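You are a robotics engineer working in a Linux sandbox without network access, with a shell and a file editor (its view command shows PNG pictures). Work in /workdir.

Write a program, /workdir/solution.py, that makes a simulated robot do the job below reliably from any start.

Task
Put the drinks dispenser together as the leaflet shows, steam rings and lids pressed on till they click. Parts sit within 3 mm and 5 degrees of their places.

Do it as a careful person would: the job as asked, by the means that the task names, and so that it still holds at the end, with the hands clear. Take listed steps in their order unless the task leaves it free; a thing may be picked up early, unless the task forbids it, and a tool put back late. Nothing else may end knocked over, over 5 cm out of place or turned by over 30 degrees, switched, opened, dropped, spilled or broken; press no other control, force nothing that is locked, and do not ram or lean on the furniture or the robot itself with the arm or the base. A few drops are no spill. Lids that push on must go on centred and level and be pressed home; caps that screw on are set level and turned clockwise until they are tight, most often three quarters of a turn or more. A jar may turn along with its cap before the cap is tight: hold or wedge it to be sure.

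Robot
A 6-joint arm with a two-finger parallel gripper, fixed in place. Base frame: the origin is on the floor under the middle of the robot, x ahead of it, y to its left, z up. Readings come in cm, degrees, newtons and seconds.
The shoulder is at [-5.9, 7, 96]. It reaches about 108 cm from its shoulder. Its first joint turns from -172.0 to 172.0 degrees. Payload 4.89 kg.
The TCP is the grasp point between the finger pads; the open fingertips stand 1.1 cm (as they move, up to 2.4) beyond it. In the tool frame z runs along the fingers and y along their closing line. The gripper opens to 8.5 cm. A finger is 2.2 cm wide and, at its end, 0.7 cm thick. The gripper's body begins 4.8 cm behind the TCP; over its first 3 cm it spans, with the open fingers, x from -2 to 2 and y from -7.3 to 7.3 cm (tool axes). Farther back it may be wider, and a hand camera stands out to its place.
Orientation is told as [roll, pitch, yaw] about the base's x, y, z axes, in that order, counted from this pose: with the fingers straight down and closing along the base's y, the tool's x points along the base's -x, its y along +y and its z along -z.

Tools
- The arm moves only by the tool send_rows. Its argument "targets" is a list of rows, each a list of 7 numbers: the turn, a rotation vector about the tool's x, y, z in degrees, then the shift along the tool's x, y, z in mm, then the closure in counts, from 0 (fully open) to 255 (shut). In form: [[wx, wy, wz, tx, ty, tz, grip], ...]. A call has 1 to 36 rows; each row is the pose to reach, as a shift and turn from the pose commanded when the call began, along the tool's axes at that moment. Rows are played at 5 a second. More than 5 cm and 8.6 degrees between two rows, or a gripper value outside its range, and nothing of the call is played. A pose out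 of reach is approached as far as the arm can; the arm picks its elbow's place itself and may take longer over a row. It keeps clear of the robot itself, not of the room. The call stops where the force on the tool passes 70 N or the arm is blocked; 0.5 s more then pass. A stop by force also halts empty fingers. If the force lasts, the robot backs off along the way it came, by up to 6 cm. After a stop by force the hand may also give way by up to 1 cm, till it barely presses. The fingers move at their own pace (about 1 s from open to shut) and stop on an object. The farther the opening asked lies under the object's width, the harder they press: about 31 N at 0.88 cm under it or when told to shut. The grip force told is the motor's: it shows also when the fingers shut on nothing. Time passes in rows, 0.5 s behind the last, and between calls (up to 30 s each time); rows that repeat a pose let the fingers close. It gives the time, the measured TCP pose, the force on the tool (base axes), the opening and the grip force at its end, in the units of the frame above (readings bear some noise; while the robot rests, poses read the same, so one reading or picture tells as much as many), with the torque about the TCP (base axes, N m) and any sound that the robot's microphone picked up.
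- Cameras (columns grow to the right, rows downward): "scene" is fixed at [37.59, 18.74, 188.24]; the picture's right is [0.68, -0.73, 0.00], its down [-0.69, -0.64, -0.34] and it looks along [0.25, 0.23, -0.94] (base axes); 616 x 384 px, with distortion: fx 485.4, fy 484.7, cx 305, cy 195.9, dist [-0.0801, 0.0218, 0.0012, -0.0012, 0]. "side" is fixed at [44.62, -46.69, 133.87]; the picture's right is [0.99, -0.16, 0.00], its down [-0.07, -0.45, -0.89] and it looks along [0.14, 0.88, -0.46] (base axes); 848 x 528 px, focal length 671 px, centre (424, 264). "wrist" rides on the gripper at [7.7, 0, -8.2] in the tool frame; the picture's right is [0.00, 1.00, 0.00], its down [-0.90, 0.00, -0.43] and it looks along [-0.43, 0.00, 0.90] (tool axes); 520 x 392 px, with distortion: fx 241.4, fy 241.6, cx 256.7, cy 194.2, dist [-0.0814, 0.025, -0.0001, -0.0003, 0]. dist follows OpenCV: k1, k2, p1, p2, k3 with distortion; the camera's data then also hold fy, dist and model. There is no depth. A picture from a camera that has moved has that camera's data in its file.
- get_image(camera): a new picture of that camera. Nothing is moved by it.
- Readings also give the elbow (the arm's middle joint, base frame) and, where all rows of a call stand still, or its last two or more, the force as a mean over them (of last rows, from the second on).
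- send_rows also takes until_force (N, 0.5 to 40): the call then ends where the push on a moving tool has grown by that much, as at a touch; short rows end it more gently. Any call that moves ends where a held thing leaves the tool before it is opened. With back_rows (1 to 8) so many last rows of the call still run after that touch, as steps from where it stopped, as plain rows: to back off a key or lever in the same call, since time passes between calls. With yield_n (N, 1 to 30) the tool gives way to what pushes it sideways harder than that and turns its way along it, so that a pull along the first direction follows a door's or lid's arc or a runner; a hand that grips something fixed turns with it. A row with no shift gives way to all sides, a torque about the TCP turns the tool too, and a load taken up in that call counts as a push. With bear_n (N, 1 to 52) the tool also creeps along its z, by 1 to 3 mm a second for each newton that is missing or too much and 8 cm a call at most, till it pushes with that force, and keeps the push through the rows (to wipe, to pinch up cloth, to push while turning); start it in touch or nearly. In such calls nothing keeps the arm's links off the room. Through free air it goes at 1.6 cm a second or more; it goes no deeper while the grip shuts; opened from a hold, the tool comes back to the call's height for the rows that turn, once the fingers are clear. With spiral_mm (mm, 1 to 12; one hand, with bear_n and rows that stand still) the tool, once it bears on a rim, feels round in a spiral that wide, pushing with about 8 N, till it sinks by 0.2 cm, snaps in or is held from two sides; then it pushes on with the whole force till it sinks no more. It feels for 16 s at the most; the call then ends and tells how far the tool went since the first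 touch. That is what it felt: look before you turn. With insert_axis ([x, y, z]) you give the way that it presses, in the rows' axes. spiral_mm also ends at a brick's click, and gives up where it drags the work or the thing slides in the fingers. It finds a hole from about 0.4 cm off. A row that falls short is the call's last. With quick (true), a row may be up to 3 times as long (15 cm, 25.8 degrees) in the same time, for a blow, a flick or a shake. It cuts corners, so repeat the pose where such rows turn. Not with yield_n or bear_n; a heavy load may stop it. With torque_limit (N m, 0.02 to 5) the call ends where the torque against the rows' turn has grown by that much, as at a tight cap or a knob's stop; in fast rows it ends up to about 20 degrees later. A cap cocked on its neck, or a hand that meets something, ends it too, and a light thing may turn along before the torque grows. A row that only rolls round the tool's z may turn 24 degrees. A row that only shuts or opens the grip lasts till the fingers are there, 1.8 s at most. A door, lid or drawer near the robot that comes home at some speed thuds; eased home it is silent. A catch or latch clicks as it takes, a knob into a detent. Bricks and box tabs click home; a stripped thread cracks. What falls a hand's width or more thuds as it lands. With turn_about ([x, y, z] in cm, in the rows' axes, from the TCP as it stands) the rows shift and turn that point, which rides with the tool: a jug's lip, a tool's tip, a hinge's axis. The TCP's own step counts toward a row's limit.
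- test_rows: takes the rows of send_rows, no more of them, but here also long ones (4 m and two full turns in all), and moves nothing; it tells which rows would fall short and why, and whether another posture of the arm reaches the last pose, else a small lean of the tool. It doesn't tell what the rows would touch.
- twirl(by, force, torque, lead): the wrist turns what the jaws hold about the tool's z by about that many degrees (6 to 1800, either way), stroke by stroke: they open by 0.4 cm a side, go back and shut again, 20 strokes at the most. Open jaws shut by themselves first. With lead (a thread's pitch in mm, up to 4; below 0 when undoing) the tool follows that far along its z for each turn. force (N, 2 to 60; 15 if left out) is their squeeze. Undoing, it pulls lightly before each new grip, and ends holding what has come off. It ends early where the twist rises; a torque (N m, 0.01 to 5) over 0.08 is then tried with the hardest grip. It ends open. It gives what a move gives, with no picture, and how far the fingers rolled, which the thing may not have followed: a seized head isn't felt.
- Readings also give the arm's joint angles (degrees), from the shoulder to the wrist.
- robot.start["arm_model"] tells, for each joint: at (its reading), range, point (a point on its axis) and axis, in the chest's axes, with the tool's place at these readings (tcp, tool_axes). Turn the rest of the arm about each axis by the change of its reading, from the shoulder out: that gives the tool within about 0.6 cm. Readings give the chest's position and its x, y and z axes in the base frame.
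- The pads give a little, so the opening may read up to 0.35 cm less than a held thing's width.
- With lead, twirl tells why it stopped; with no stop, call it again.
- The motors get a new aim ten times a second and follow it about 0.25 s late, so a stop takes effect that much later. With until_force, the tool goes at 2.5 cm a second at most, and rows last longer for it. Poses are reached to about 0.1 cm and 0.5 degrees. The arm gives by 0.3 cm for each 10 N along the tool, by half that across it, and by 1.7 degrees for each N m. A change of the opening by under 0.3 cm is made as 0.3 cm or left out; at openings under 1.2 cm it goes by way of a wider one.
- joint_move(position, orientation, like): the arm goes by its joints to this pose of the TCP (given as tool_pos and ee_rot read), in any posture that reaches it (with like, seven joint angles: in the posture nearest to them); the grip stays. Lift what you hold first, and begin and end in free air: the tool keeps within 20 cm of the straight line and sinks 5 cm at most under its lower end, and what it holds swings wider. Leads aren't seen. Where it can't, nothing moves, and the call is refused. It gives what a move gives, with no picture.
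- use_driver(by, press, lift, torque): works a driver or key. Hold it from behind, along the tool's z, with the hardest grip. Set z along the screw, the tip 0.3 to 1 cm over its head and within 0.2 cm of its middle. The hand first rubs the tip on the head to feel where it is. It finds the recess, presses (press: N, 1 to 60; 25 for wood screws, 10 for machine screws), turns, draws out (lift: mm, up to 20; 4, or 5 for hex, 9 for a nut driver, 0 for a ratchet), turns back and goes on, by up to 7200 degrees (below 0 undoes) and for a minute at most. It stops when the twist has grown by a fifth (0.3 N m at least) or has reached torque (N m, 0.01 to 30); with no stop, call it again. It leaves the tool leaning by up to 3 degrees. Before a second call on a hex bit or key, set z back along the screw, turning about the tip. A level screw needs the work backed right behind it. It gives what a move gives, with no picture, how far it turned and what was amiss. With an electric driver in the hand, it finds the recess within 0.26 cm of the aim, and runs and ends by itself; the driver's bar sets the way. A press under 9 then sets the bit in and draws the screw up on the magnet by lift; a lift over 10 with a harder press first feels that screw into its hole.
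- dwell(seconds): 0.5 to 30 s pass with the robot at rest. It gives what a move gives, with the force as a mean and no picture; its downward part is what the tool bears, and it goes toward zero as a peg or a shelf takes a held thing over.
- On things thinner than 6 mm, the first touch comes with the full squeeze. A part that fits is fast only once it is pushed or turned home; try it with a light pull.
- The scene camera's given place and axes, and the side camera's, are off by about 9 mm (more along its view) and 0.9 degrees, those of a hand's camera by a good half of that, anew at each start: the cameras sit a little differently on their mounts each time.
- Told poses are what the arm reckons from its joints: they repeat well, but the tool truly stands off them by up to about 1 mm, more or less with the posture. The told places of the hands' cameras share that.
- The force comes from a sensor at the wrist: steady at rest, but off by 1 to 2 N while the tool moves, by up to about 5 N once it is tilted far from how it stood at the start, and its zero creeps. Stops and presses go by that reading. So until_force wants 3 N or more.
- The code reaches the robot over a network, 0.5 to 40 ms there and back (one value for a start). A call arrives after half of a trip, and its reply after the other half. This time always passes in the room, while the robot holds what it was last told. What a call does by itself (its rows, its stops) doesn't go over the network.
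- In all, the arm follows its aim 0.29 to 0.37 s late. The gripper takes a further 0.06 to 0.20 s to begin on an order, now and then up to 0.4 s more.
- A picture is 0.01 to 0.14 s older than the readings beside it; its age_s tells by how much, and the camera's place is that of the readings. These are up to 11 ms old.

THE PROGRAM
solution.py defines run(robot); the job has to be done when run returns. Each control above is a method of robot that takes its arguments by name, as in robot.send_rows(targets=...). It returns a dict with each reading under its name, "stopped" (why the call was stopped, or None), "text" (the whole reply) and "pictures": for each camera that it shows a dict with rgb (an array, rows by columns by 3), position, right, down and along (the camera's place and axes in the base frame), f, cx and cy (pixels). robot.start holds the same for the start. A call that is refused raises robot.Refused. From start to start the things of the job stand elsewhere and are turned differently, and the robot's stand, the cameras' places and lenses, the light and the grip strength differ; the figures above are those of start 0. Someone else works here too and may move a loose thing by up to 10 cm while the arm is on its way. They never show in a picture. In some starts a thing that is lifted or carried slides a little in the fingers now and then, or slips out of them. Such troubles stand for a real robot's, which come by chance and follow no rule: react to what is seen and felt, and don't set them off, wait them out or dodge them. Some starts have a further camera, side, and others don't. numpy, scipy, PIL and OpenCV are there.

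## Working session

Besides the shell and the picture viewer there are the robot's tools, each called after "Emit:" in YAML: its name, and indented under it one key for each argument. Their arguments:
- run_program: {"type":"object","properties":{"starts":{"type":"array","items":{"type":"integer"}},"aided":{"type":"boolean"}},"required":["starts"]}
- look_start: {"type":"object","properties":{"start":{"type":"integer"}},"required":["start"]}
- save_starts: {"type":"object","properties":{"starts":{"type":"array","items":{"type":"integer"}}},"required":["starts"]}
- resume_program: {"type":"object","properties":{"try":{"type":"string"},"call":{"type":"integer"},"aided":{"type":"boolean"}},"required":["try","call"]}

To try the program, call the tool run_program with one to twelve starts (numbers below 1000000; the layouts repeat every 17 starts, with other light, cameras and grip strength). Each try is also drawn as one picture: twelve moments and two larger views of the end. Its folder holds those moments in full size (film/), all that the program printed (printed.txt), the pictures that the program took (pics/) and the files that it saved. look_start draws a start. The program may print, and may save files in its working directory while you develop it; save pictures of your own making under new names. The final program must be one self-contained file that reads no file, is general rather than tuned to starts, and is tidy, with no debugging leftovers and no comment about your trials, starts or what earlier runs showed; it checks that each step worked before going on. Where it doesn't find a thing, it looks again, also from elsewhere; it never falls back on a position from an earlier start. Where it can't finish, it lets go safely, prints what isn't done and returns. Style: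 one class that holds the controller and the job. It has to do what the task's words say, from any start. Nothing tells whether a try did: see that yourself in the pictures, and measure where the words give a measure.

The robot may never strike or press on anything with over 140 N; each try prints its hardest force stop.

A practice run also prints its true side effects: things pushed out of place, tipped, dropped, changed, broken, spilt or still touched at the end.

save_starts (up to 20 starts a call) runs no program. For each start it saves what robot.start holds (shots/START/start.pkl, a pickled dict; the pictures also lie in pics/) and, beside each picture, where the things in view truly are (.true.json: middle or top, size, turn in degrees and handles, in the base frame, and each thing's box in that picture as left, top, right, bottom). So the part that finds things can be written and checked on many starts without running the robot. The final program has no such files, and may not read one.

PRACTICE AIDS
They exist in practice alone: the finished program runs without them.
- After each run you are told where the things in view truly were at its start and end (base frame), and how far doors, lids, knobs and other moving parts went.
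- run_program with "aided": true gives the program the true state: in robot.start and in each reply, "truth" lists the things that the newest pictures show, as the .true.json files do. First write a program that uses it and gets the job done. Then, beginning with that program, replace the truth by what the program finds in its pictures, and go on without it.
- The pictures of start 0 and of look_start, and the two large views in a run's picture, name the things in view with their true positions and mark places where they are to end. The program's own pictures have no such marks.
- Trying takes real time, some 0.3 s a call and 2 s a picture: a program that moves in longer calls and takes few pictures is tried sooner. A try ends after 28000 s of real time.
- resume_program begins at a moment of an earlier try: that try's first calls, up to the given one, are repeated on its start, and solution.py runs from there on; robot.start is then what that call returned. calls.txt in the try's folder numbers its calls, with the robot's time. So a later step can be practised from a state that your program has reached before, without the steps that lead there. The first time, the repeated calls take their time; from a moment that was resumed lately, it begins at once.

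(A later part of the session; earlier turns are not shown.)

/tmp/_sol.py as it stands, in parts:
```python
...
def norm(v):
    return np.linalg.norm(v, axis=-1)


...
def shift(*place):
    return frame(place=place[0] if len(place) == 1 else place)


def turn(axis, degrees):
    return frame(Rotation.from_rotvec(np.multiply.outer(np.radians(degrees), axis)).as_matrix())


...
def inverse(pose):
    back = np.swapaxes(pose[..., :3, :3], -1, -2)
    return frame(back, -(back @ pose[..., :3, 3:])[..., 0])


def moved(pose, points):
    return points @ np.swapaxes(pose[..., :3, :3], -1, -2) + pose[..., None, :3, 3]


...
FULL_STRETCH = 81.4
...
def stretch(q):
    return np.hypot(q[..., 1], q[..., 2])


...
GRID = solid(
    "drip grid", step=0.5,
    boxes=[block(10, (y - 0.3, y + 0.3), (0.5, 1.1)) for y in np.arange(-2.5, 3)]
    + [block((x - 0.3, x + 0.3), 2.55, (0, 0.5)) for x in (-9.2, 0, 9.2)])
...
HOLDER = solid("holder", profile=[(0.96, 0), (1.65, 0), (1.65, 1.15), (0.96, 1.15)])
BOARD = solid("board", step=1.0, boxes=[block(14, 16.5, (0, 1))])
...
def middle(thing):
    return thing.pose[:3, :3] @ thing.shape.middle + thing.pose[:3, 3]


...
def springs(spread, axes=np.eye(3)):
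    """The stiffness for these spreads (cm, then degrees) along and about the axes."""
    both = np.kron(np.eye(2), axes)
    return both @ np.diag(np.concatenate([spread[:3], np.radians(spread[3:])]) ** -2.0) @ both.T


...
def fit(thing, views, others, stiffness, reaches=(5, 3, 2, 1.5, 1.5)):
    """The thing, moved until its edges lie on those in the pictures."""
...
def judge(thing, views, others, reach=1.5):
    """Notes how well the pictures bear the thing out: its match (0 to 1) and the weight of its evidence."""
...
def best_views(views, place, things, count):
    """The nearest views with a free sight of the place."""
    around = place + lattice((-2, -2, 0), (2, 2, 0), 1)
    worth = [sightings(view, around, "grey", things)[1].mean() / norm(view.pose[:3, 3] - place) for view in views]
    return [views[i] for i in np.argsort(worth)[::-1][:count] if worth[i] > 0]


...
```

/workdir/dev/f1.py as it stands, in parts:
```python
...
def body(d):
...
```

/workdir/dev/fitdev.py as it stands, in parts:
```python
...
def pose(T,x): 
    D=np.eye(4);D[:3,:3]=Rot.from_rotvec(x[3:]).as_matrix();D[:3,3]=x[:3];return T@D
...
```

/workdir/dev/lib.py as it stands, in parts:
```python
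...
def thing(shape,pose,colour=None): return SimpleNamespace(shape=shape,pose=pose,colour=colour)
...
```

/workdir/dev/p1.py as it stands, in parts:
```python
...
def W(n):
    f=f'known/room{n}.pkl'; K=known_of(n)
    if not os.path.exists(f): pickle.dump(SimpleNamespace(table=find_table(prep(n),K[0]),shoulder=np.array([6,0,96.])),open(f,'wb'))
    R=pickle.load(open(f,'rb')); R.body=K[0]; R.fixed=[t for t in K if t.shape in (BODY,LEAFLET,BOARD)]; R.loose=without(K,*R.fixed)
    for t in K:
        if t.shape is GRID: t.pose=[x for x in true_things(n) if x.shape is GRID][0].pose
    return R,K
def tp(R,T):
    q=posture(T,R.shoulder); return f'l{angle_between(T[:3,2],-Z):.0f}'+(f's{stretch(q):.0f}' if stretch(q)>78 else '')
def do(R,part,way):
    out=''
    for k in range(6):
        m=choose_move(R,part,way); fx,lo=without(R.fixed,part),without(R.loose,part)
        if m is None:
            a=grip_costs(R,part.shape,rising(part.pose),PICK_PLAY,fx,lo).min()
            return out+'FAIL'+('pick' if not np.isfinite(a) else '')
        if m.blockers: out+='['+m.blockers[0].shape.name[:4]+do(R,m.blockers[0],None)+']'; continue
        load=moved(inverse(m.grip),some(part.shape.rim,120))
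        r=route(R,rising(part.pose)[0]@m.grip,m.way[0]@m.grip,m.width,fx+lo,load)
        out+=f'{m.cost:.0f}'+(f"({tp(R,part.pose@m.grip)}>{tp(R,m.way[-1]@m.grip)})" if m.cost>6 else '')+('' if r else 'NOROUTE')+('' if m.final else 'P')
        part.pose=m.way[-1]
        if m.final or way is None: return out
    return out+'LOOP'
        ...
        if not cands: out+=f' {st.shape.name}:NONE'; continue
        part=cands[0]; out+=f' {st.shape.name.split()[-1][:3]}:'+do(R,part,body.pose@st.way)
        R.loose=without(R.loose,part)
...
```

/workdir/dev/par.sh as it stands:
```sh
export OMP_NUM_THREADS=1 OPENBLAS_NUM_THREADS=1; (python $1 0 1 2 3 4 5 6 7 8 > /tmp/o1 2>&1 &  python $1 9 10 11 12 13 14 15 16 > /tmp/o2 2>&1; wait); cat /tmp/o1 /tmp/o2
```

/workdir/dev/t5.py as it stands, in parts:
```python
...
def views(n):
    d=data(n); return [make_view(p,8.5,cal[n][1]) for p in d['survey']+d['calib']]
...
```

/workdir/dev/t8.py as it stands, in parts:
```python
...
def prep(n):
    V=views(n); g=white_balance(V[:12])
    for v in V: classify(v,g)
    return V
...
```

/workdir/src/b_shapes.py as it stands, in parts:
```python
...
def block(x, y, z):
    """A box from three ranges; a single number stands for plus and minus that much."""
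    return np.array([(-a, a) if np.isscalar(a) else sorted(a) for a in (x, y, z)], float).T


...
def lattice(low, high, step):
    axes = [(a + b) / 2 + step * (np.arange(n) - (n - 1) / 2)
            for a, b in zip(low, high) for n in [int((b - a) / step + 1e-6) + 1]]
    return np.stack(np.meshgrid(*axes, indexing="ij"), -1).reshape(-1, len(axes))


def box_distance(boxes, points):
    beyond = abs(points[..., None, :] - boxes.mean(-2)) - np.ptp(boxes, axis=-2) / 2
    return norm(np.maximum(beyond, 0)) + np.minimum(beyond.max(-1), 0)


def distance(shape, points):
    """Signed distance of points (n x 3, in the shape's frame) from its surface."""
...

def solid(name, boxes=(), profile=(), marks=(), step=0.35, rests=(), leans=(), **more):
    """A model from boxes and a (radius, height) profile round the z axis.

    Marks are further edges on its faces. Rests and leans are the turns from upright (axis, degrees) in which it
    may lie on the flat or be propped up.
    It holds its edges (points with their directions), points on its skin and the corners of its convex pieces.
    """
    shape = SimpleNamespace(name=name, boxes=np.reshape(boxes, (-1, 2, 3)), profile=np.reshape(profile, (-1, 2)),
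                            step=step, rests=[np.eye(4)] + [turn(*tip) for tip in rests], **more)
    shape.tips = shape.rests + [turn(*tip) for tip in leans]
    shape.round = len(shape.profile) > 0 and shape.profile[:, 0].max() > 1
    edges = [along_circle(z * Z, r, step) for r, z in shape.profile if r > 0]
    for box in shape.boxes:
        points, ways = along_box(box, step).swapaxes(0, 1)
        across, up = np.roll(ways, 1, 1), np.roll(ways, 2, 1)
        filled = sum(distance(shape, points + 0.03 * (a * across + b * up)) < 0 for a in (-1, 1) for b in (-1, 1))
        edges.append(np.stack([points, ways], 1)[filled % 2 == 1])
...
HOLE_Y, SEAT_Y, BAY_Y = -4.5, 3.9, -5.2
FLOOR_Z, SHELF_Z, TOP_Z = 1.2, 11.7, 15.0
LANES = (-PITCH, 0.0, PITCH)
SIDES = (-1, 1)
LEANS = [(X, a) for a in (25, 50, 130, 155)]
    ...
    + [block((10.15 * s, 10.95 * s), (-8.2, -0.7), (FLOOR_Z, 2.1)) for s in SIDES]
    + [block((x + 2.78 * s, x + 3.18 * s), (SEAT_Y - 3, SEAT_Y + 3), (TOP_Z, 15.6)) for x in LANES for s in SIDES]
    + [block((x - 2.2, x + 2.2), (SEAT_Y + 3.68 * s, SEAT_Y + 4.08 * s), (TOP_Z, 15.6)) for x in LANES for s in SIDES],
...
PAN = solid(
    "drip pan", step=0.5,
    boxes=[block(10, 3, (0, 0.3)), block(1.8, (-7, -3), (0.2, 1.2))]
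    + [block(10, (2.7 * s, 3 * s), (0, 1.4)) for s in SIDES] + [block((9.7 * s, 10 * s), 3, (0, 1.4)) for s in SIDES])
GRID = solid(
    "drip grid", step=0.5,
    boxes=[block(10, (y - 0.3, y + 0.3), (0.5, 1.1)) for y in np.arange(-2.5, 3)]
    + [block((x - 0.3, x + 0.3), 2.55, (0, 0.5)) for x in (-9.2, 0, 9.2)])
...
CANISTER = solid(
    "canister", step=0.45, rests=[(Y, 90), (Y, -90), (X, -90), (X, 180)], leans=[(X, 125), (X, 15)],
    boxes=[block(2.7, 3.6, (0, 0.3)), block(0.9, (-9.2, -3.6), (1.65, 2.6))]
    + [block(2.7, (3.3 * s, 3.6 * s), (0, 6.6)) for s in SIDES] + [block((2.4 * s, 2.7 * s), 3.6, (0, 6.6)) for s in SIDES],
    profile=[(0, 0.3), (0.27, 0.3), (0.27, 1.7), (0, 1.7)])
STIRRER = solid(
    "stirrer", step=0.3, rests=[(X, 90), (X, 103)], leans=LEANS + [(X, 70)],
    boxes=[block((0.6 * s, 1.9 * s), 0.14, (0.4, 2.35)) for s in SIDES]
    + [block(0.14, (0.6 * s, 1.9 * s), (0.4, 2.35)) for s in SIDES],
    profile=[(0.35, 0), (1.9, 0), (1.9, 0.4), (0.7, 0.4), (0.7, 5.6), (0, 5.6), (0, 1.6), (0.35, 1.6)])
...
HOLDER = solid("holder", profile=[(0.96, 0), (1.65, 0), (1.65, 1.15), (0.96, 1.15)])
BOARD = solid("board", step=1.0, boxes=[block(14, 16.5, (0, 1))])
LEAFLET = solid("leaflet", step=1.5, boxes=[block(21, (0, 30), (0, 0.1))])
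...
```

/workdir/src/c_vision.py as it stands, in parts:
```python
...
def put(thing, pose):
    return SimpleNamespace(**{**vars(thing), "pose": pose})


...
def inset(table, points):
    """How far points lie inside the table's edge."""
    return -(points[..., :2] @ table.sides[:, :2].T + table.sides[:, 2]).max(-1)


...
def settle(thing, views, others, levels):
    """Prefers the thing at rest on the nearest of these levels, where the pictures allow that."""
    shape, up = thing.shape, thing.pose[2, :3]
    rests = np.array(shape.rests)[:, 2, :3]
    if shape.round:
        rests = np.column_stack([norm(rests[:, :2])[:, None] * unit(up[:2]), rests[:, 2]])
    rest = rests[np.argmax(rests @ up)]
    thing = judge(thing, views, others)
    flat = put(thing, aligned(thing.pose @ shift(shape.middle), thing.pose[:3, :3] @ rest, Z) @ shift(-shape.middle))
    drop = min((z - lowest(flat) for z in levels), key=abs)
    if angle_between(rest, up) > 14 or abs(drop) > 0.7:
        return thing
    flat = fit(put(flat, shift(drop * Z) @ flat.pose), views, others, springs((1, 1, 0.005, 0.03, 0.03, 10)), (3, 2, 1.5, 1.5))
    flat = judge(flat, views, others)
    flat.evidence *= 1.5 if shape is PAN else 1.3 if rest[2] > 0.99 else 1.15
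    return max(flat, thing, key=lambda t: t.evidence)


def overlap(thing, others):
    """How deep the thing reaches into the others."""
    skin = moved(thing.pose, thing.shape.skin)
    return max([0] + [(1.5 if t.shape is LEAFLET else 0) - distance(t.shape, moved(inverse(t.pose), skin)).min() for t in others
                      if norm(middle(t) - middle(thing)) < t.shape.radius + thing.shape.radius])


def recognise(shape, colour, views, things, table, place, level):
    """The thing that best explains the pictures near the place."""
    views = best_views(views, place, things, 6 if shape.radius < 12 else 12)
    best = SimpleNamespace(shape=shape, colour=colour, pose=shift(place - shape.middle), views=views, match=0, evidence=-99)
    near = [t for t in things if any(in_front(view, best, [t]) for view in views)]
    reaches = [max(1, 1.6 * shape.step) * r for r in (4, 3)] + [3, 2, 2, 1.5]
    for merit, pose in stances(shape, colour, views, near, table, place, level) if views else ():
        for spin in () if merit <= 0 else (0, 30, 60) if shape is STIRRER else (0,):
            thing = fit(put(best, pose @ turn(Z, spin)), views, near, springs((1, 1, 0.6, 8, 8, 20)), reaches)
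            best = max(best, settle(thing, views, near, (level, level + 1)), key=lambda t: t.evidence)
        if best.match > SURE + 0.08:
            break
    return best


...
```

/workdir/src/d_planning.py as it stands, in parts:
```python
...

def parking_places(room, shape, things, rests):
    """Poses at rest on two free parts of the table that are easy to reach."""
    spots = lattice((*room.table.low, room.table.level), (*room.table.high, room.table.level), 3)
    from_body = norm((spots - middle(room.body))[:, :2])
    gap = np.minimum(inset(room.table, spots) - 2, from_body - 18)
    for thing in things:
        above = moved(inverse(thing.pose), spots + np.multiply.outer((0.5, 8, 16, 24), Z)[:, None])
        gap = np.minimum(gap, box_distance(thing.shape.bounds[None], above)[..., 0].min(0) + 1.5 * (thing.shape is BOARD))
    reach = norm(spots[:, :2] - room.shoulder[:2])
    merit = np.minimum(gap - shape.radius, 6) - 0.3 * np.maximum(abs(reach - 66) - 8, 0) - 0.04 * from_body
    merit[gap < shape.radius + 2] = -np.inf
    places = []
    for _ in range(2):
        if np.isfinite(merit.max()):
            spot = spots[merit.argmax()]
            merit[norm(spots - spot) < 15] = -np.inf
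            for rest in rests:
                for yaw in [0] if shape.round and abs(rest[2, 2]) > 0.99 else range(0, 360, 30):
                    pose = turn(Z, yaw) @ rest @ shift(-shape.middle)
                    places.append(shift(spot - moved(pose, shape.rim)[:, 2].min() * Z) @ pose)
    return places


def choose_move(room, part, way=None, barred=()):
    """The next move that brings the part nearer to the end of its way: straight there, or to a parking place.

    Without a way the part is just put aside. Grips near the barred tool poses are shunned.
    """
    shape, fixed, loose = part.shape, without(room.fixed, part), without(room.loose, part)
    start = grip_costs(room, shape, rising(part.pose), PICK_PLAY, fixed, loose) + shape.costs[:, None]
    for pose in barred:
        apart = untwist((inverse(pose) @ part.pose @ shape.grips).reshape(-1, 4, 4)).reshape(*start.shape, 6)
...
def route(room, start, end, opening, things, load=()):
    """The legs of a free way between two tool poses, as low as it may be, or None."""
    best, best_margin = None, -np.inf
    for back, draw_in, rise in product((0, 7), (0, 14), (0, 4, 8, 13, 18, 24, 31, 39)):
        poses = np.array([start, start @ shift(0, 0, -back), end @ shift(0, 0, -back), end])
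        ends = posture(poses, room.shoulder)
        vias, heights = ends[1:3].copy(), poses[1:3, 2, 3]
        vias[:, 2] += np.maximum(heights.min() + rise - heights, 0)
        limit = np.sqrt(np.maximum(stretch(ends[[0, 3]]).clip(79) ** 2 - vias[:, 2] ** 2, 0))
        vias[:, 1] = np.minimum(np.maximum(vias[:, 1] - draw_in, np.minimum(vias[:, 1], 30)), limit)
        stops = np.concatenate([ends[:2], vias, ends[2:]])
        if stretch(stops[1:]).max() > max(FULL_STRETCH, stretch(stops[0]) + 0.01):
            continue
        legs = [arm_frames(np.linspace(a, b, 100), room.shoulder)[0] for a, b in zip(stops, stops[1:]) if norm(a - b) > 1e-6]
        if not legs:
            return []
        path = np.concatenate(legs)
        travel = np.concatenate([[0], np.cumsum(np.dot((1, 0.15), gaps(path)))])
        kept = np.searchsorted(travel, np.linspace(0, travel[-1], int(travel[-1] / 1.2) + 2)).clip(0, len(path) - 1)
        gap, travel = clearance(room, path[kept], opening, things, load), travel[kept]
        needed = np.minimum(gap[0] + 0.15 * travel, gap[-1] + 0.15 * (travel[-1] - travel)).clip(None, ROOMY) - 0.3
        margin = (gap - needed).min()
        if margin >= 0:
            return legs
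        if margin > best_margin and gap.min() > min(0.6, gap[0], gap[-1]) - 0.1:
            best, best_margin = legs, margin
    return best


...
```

View /tmp/a.png

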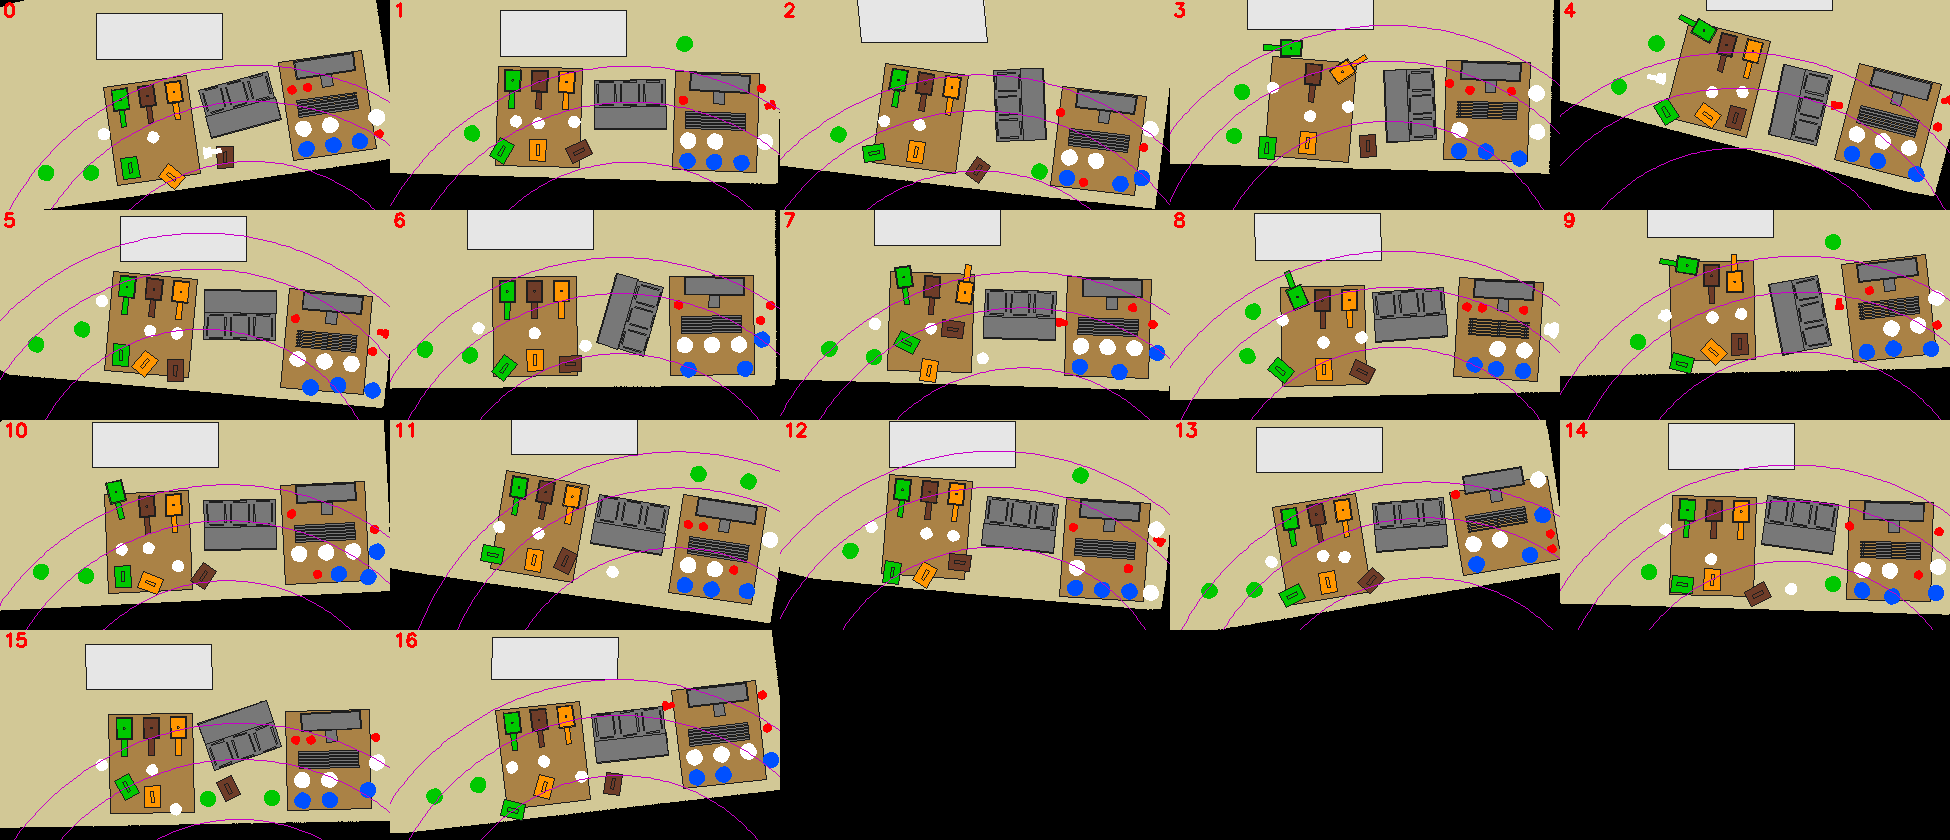

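```bash
cd /workdir/dev; cat > t15.py <<'E'
from p1 import *
A=[]
for n in range(17):
    R,K=W(n); V=prep(n); g=[t for t in K if t.shape is GRID][0]; b=min([t for t in K if t.shape is BOARD],key=lambda t:norm(middle(t)-middle(g)))
    B=b.pose if b.pose[:3,0]@g.pose[:3,0]>0 else b.pose@turn(Z,180); row=[]
    for x in (-11.4,-6.1,7.9):
        h=thing(HOLDER,g.pose@shift(x,6.6,0),'table board'); o=[t for t in K if t.shape is not BOARD]; v=best_views(V,middle(h),o,6)
        h=judge(fit(h,v,o,springs((1,1,.02,.1,.1,1)),(4,3,2,1.5)),v,o); row+=[*(inverse(B)@h.pose)[:2,3],h.match]
        f=thing(HOLDER,B@turn(Z,180)@inverse(B)@h.pose,'table board'); v=best_views(V,middle(f),o,6); row+=[judge(fit(f,v,o,springs((1,1,.02,.1,.1,1)),(4,3,2,1.5)),v,o).match]
    print(n,np.array(row),pp(inverse(B)@g.pose)[[0,1,2,5]]); A.append(row)
print(np.median(A,0))
E
python t15.py
```

```text
0 [-10.99   6.8    0.7    0.18  -5.81   6.77   0.7    0.18   7.98   6.77   0.8    0.3 ] [0.06 0.21 0.99 0.03]
1 [-10.97   6.85   0.58   0.08  -5.79   6.84   0.59   0.1    8.03   6.87   0.66   0.34] [0.03 0.22 0.9  0.06]
2 [-10.98   6.82   0.71   0.12  -5.78   6.8    0.73   0.15   8.01   6.82   0.79   0.36] [ 0.09  0.24  0.97 -0.02]
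3 [-10.97   6.82   0.7    0.07  -5.77   6.81   0.6    0.06   8.04   6.82   0.65   0.24] [ 0.03  0.26  0.99 -0.04]
4 [-11.02   6.84   0.64   0.41  -5.78   6.83   0.76   0.19   8.04   6.84   0.78   0.32] [-0.1   0.18  0.9  -0.02]
5 [-10.98   6.78   0.51   0.3   -5.82   6.76   0.69   0.11   7.98   6.8    0.65   0.23] [0.02 0.17 0.98 0.04]
6 [-10.99   6.83   0.44   0.35  -5.77   6.84   0.66   0.12   8.07   6.86   0.66   0.23] [-0.01  0.23  0.99  0.  ]
7 [-11.02   6.79   0.76   0.32  -5.8    6.79   0.79   0.13   8.03   6.79   0.74   0.36] [-0.05  0.17  1.    0.02]
8 [-10.97   6.8    0.49   0.28  -5.71   6.8    0.51   0.08   8.05   6.82   0.51   0.06] [ 0.04  0.21  0.99 -0.47]
9 [-11.02   6.81   0.5    0.27  -5.85   6.79   0.47   0.05   8.     6.84   0.65   0.04] [-0.02  0.22  1.01 -0.33]
10 [-10.98   6.79   0.72   0.35  -5.82   6.8    0.8    0.18   8.02   6.79   0.81   0.34] [-0.05  0.22  0.99  0.02]
11 [-10.94   6.82   0.5    0.13  -5.73   6.81   0.67   0.13   8.07   6.8    0.72   0.25] [0.11 0.1  0.94 0.33]
12 [-10.97   6.84   0.46   0.06  -5.85   6.85   0.64   0.06   7.97   6.86   0.62   0.29] [ 0.01  0.28  1.02 -0.35]
13 [ 9.26 13.58  0.78  0.29  9.27  8.38  0.78  0.15  9.31 -5.44  0.81  0.1 ] [  2.68   2.55   0.99 -89.88]
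14 [-10.99   6.83   0.58   0.1   -5.81   6.84   0.6    0.06   7.97   6.85   0.67   0.27] [ 0.07  0.31  1.06 -0.11]
15 [-10.99   6.82   0.76   0.12  -5.79   6.8    0.7    0.14   8.03   6.81   0.8    0.3 ] [-0.01  0.22  0.93 -0.01]
16 [-11.     6.81   0.8    0.32  -5.78   6.8    0.82   0.18   8.04   6.82   0.81   0.34] [-0.05  0.13  0.96  0.08]
[-10.98   6.82   0.64   0.27  -5.79   6.8    0.69   0.13   8.03   6.82   0.72   0.29]
```

```bash
cd /workdir; python - <<'E'
p='src/b_shapes.py'; s=open(p).read()
s=s.replace('def solid(name, boxes=(), profile=(), marks=(), step=0.35, rests=(), leans=(), **more):','def solid(name, boxes=(), profile=(), marks=(), step=0.35, rests=(), leans=(), alike=()):')
s=s.replace('''    may lie on the flat or be propped up.
''','''    may lie on the flat or be propped up. Alike are the moves after which it looks nearly the same.
''')
s=s.replace('for tip in rests], **more)','for tip in rests], alike=[np.eye(4), *alike])')
s=s.replace('''    "drip grid", step=0.5,
''','''    "drip grid", step=0.5, alike=[shift(0, 0.9 * s, 0) for s in SIDES],
''')
s=s.replace('leans=LEANS + [(X, 70)],','leans=LEANS + [(X, 70)], alike=turn(Z, (30, 60)),')
s=s.replace('BOARD = solid("board", step=1.0, boxes','HOLDER_PLACES = ((-11, 6.8, 1), (-5.8, 6.8, 1), (8, 6.8, 1))\nBOARD = solid("board", step=1.0, alike=[turn(Z, 90)], boxes')
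open(p,'w').write(s)
p='src/c_vision.py'; s=open(p).read()
s=s.replace('''        for spin in () if merit <= 0 else (0, 30, 60) if shape is STIRRER else (0,):
            thing = fit(put(best, pose @ turn(Z, spin)), views''','''        for change in shape.alike if merit > 0 else ():
            thing = fit(put(best, pose @ change), views''')
s=s.replace('''    thing = judge(thing, views, others)
    flat = put(''','''    thing = judge(thing, views, others)
    thing.flat = False
    flat = put(''').replace('''    flat = judge(flat, views, others)
    flat.evidence''','''    flat = judge(flat, views, others)
    flat.flat = True
    flat.evidence''')
s=s.replace('''match=0, evidence=-99)''','''match=0, evidence=-99,
                           flat=False)''')
s+='''

def find_holders(views, boards, things):
    """The three holders for the nozzles, on whichever end of a board shows them."""
    rows = [[SimpleNamespace(shape=HOLDER, colour="table board", pose=board.pose @ turn(Z, yaw) @ shift(place))
             for place in HOLDER_PLACES] for board in boards for yaw in (0, 180)]
    for row in rows:
        for i, holder in enumerate(row):
            near = best_views(views, middle(holder), things, 5) or views[:1]
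            row[i] = judge(fit(holder, near, things, springs((0.3, 0.3, 0.02, 0.1, 0.1, 1)), (3, 2, 1.5)), near, things)
    best = max(rows, key=lambda row: sum(holder.match for holder in row), default=[])
    return best if sum(holder.match for holder in best) > 1.1 else []
'''
open(p,'w').write(s)
p='src/d_planning.py'; s=open(p).read()
a=s.index('def parking_places'); b=s.index('def choose_move')
s=s[:a]+'''def support(room, points):
    """The height of the table or board under each point."""
    level = np.full(len(points), room.table.level)
    for board in (thing for thing in room.fixed if thing.shape is BOARD):
        level += (abs(moved(inverse(board.pose), points)[:, :2]) < BOARD.bounds[1, :2]).all(1)
    return level


def parking_places(room, shape, things, rests):
    """Poses at rest on free places that are easy to reach. The long parts go on the body's empty top."""
    if shape in (PAN, GRID):
        return [room.body.pose @ shift(0, SEAT_Y, RAIL_Z - 0.5 * (shape is GRID)) @ turn(Z, yaw) for yaw in (0, 180) for _ in rests]
    spots = lattice((*room.table.low, 0), (*room.table.high, 0), 2)
    spots = spots[(inset(room.table, spots) > 6) & (norm(spots[:, :2] - room.shoulder[:2]) < 95)]
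    spots[:, 2] = support(room, spots)
    gap = inset(room.table, spots) - 2
    if any(thing.shape in (PAN, GRID) for thing in room.loose):
        gap = np.minimum(gap, box_distance(block(22, (-20, 0), 9)[None], moved(inverse(room.body.pose), spots))[:, 0] + 3)
    for thing in things:
        above = moved(inverse(thing.pose), spots + np.multiply.outer((0.5, 8, 16, 24), Z)[:, None])
        if thing.shape is BOARD:
            gap = np.minimum(gap, abs((abs(above[0, :, :2]) - BOARD.bounds[1, :2]).max(1)) + 1.5)
        else:
            gap = np.minimum(gap, box_distance(thing.shape.bounds[None], above)[..., 0].min(0) - 2 * (thing is room.body))
    merit = np.minimum(gap, 8) - 0.25 * np.maximum(abs(norm(spots[:, :2] - room.shoulder[:2]) - 66) - 10, 0)
    merit[gap < 4.5] = -np.inf
    places, upright = [], [thing for thing in things if thing.shape is not BOARD]
    for _ in range(3):
        if not np.isfinite(merit.max(initial=-np.inf)):
            break
        spot = spots[merit.argmax()]
        merit[norm(spots - spot) < 10] = -np.inf
        for rest in rests:
            for yaw in [0] if shape.round and abs(rest[2, 2]) > 0.99 else range(0, 360, 45):
                pose = turn(Z, yaw) @ rest @ shift(-shape.middle * (1, shape is not CANISTER, 1))
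                pose = shift(spot - moved(pose, shape.rim)[:, 2].min() * Z) @ pose
                rim = moved(pose, shape.rim)
                foot = rim[rim[:, 2] < spot[2] + 1.2]
                if ((support(room, spot + 1.2 * (foot - spot)) == spot[2]).all()
                        and overlap(SimpleNamespace(shape=shape, pose=pose), upright, 1.2) == 0):
                    places.append(pose)
    return places


'''+s[b:]
open(p,'w').write(s)
p='src/c_vision.py'; s=open(p).read()
a=s.index('def overlap'); b=s.index('def recognise')
s=s[:a]+'''def overlap(thing, others, margin=0.0):
    """How deep the thing, grown by the margin, reaches into the others."""
    skin = moved(thing.pose, thing.shape.skin)
    return max([0] + [margin + 1.5 * (t.shape is LEAFLET) - distance(t.shape, moved(inverse(t.pose), skin)).min() for t in others
                      if norm(middle(t) - middle(thing)) < t.shape.radius + thing.shape.radius + margin])


'''+s[b:]
open(p,'w').write(s)
p='src/b_shapes.py'; s=open(p).read()
s=s.replace('FLOOR_Z, SHELF_Z, TOP_Z = 1.2, 11.7, 15.0','FLOOR_Z, SHELF_Z, TOP_Z, RAIL_Z = 1.2, 11.7, 15.0, 15.8').replace('(TOP_Z, 15.6)','(TOP_Z, RAIL_Z)')
open(p,'w').write(s)
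E
cd dev; python - <<'E'
s=open('p1.py').read()
s=s.replace("    return R,K\n","""    g=[t for t in K if t.shape is GRID][0]; b=min([t for t in K if t.shape is BOARD],key=lambda t:norm(middle(t)-middle(g))); b.pose=g.pose@shift(0,-.2,-1)
    H=[thing(HOLDER,b.pose@shift(p),'board') for p in HOLDER_PLACES]; R.fixed+=H; K+=H
    return R,K
""",1)
s=s.replace("out+=f' {st.shape.name.split()[-1][:3]}:'+do(R,part,body.pose@st.way)","o=do(R,part,body.pose@st.way); out+=f' {st.shape.name.split()[-1][:3]}:'+o if len(o)>1 or o>'3' else ''")
s=s.replace("('' if m.final else 'P')","('' if m.final else f'P{norm(m.way[-1][:2,3]-(6,0)):.0f};')")
open('p1.py','w').write(s)
E
time bash par.sh p1.py
```

```text
0 18s work4 gri:FAILpush1 sti:[lid1P71;]9(l33>l60)
1 21s work4 gri:FAILpush1 noz:14(l14>l29)P82;5
2 16s work4 pan:[nozz0P73;]3 gri:FAILpush2 can:7(l15>l15)P70;1 stirrer:NONE
3 16s work4 pan:[stir0P76;]2 gri:FAILpush1
4 40s work4 pan:[stir0P82;]3 gri:FAILpush1 noz:19(l46s80>l44)P77;5 noz:15(l29>l29)P77;5 sti:14(l8>l15)P76;6
5 14s work4 gri:FAILpush1 noz:6(l16s79>l60)
6 21s work4 gri:FAILpush1 noz:19(l60>l44)P68;5
7 22s work4 gri:FAILpush1 noz:15(l31>l14)P66;5
8 15s work4 gri:FAILpush1 fun:4
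9 20s work4 gri:FAILpush1 noz:16(l20>l14)P74;5
10 13s work4 gri:FAILpush1
11 16s work4 pan:[stir0P85;]2 gri:8(l52>l52)push1
12 14s work4 gri:FAILpush1 noz:6
13 12s work4 gri:FAILpush1
14 15s work4 gri:FAILpush1
15 16s workinf[lid1P76;] BODY[  5.22  16.15 -20.  ]l10 pan:11(l10>l10)P67;3 gri:FAILpush2 can:6
16 19s work4 gri:FAILpush1 noz:18(l29s79>l29)NOROUTEP76;5
real	3m4.417s
user	5m8.156s
sys	0m2.000s
```

```bash
cd /workdir; python - <<'E'
p='src/d_planning.py'; s=open(p).read()
s=s.replace('''The long parts go on the body's empty top."""
    if shape in (PAN, GRID):
        return [room.body.pose @ shift(0, SEAT_Y, RAIL_Z - 0.5 * (shape is GRID)) @ turn(Z, yaw) for yaw in (0, 180) for _ in rests]
''','''The long parts go on the empty body."""
    if shape in (PAN, GRID):
        place = shift(0, SEAT_Y, RAIL_Z) if shape is PAN else shift(0, -6.2, SHELF_Z)
        return [room.body.pose @ place @ turn(Z, yaw) for yaw in (0, 180) for _ in rests]
''')
s=s.replace('min(0.6, gap[0], gap[-1]) - 0.1','min(0.6, gap[0], gap[-1]) - 0.08')
s=s.replace('''        if stretch(stops[1:]).max() > max(FULL_STRETCH, stretch(stops[0]) + 0.01):''','''        if stretch(stops[1:]).max() > max(FULL_STRETCH + 0.2, stretch(stops[0]) + 0.01):''')
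s=s.replace("for back, draw_in, rise in product((0, 7), (0, 14), (0, 4, 8, 13, 18, 24, 31, 39)):\n        poses = np.array([start, start @ shift(0, 0, -back), end @ shift(0, 0, -back), end])",
"for (leave, come), draw_in, rise in product(((0, 0), (5, 0), (0, 5), (5, 5)), (0, 14), (0, 4, 8, 13, 18, 24, 31, 39)):\n        poses = np.array([start, start @ shift(0, 0, -leave), end @ shift(0, 0, -come), end])")
open(p,'w').write(s)
E
cd dev; time bash par.sh p1.py
```

```text
0 20s work4 gri:16(l0>l0)P73;8(l52>l52)push1 sti:[lid1P71;]9(l33>l60)
1 21s work4 gri:16(l0>l0)P73;8(l52>l52)push1 noz:14(l14>l29)P82;5
2 18s work4 pan:[nozz0P73;]3 gri:17(l0>l0)P85;9(l52>l52)push2 can:7(l15>l15)P70;1 stirrer:NONE
3 20s work4 pan:[stir0P76;]2 gri:19(l0>l0)P65;11(l52>l52)push1
4 42s work4 pan:[stir0P82;]3 gri:19(l0>l0)P77;[cani1P90;]11(l52>l52)push1 noz:18(l46s80>l44)P79;5 noz:15(l29>l29)P79;5 sti:14(l8>l15)P76;6
5 16s work4 gri:17(l0>l0)P72;9(l52>l52)NOROUTEpush1 noz:6(l16s79>l60)
6 23s work4 gri:39(l0>l0)P75;[stir0P76;]11(l52>l52)push1 noz:19(l45>l59)P75;5
7 21s work4 gri:16(l0>l0)P71;8(l52>l52)push1 noz:15(l31>l14)P66;5
8 16s work4 gri:16(l0>l0)P65;8(l52>l52)push1 fun:4
9 24s work4 gri:18(l0>l0)P71;10(l52>l52)push1 noz:16(l20>l14)P74;5
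10 14s work4 gri:16(l0>l0)P73;8(l52>l52)push1
11 17s work4 pan:[stir0P85;]2 gri:8(l52>l52)push1
12 17s work4 gri:16(l0>l0)P62;8(l52>l52)push1 noz:6
13 14s work4 gri:16(l0>l0)P72;8(l52>l52)push1
14 16s work4 gri:16(l0>l0)P66;8(l52>l52)push1
15 17s workinf[lid1P76;] BODY[  5.22  16.15 -20.  ]l10 pan:11(l10>l10)P67;3 gri:18(l0>l0)P77;9(l52>l52)push2 can:6
16 22s work4 gri:16(l0>l0)P67;8(l52>l52)push1 noz:18(l29s79>l29)P76;5
real	3m18.800s
user	5m35.357s
sys	0m2.218s
```

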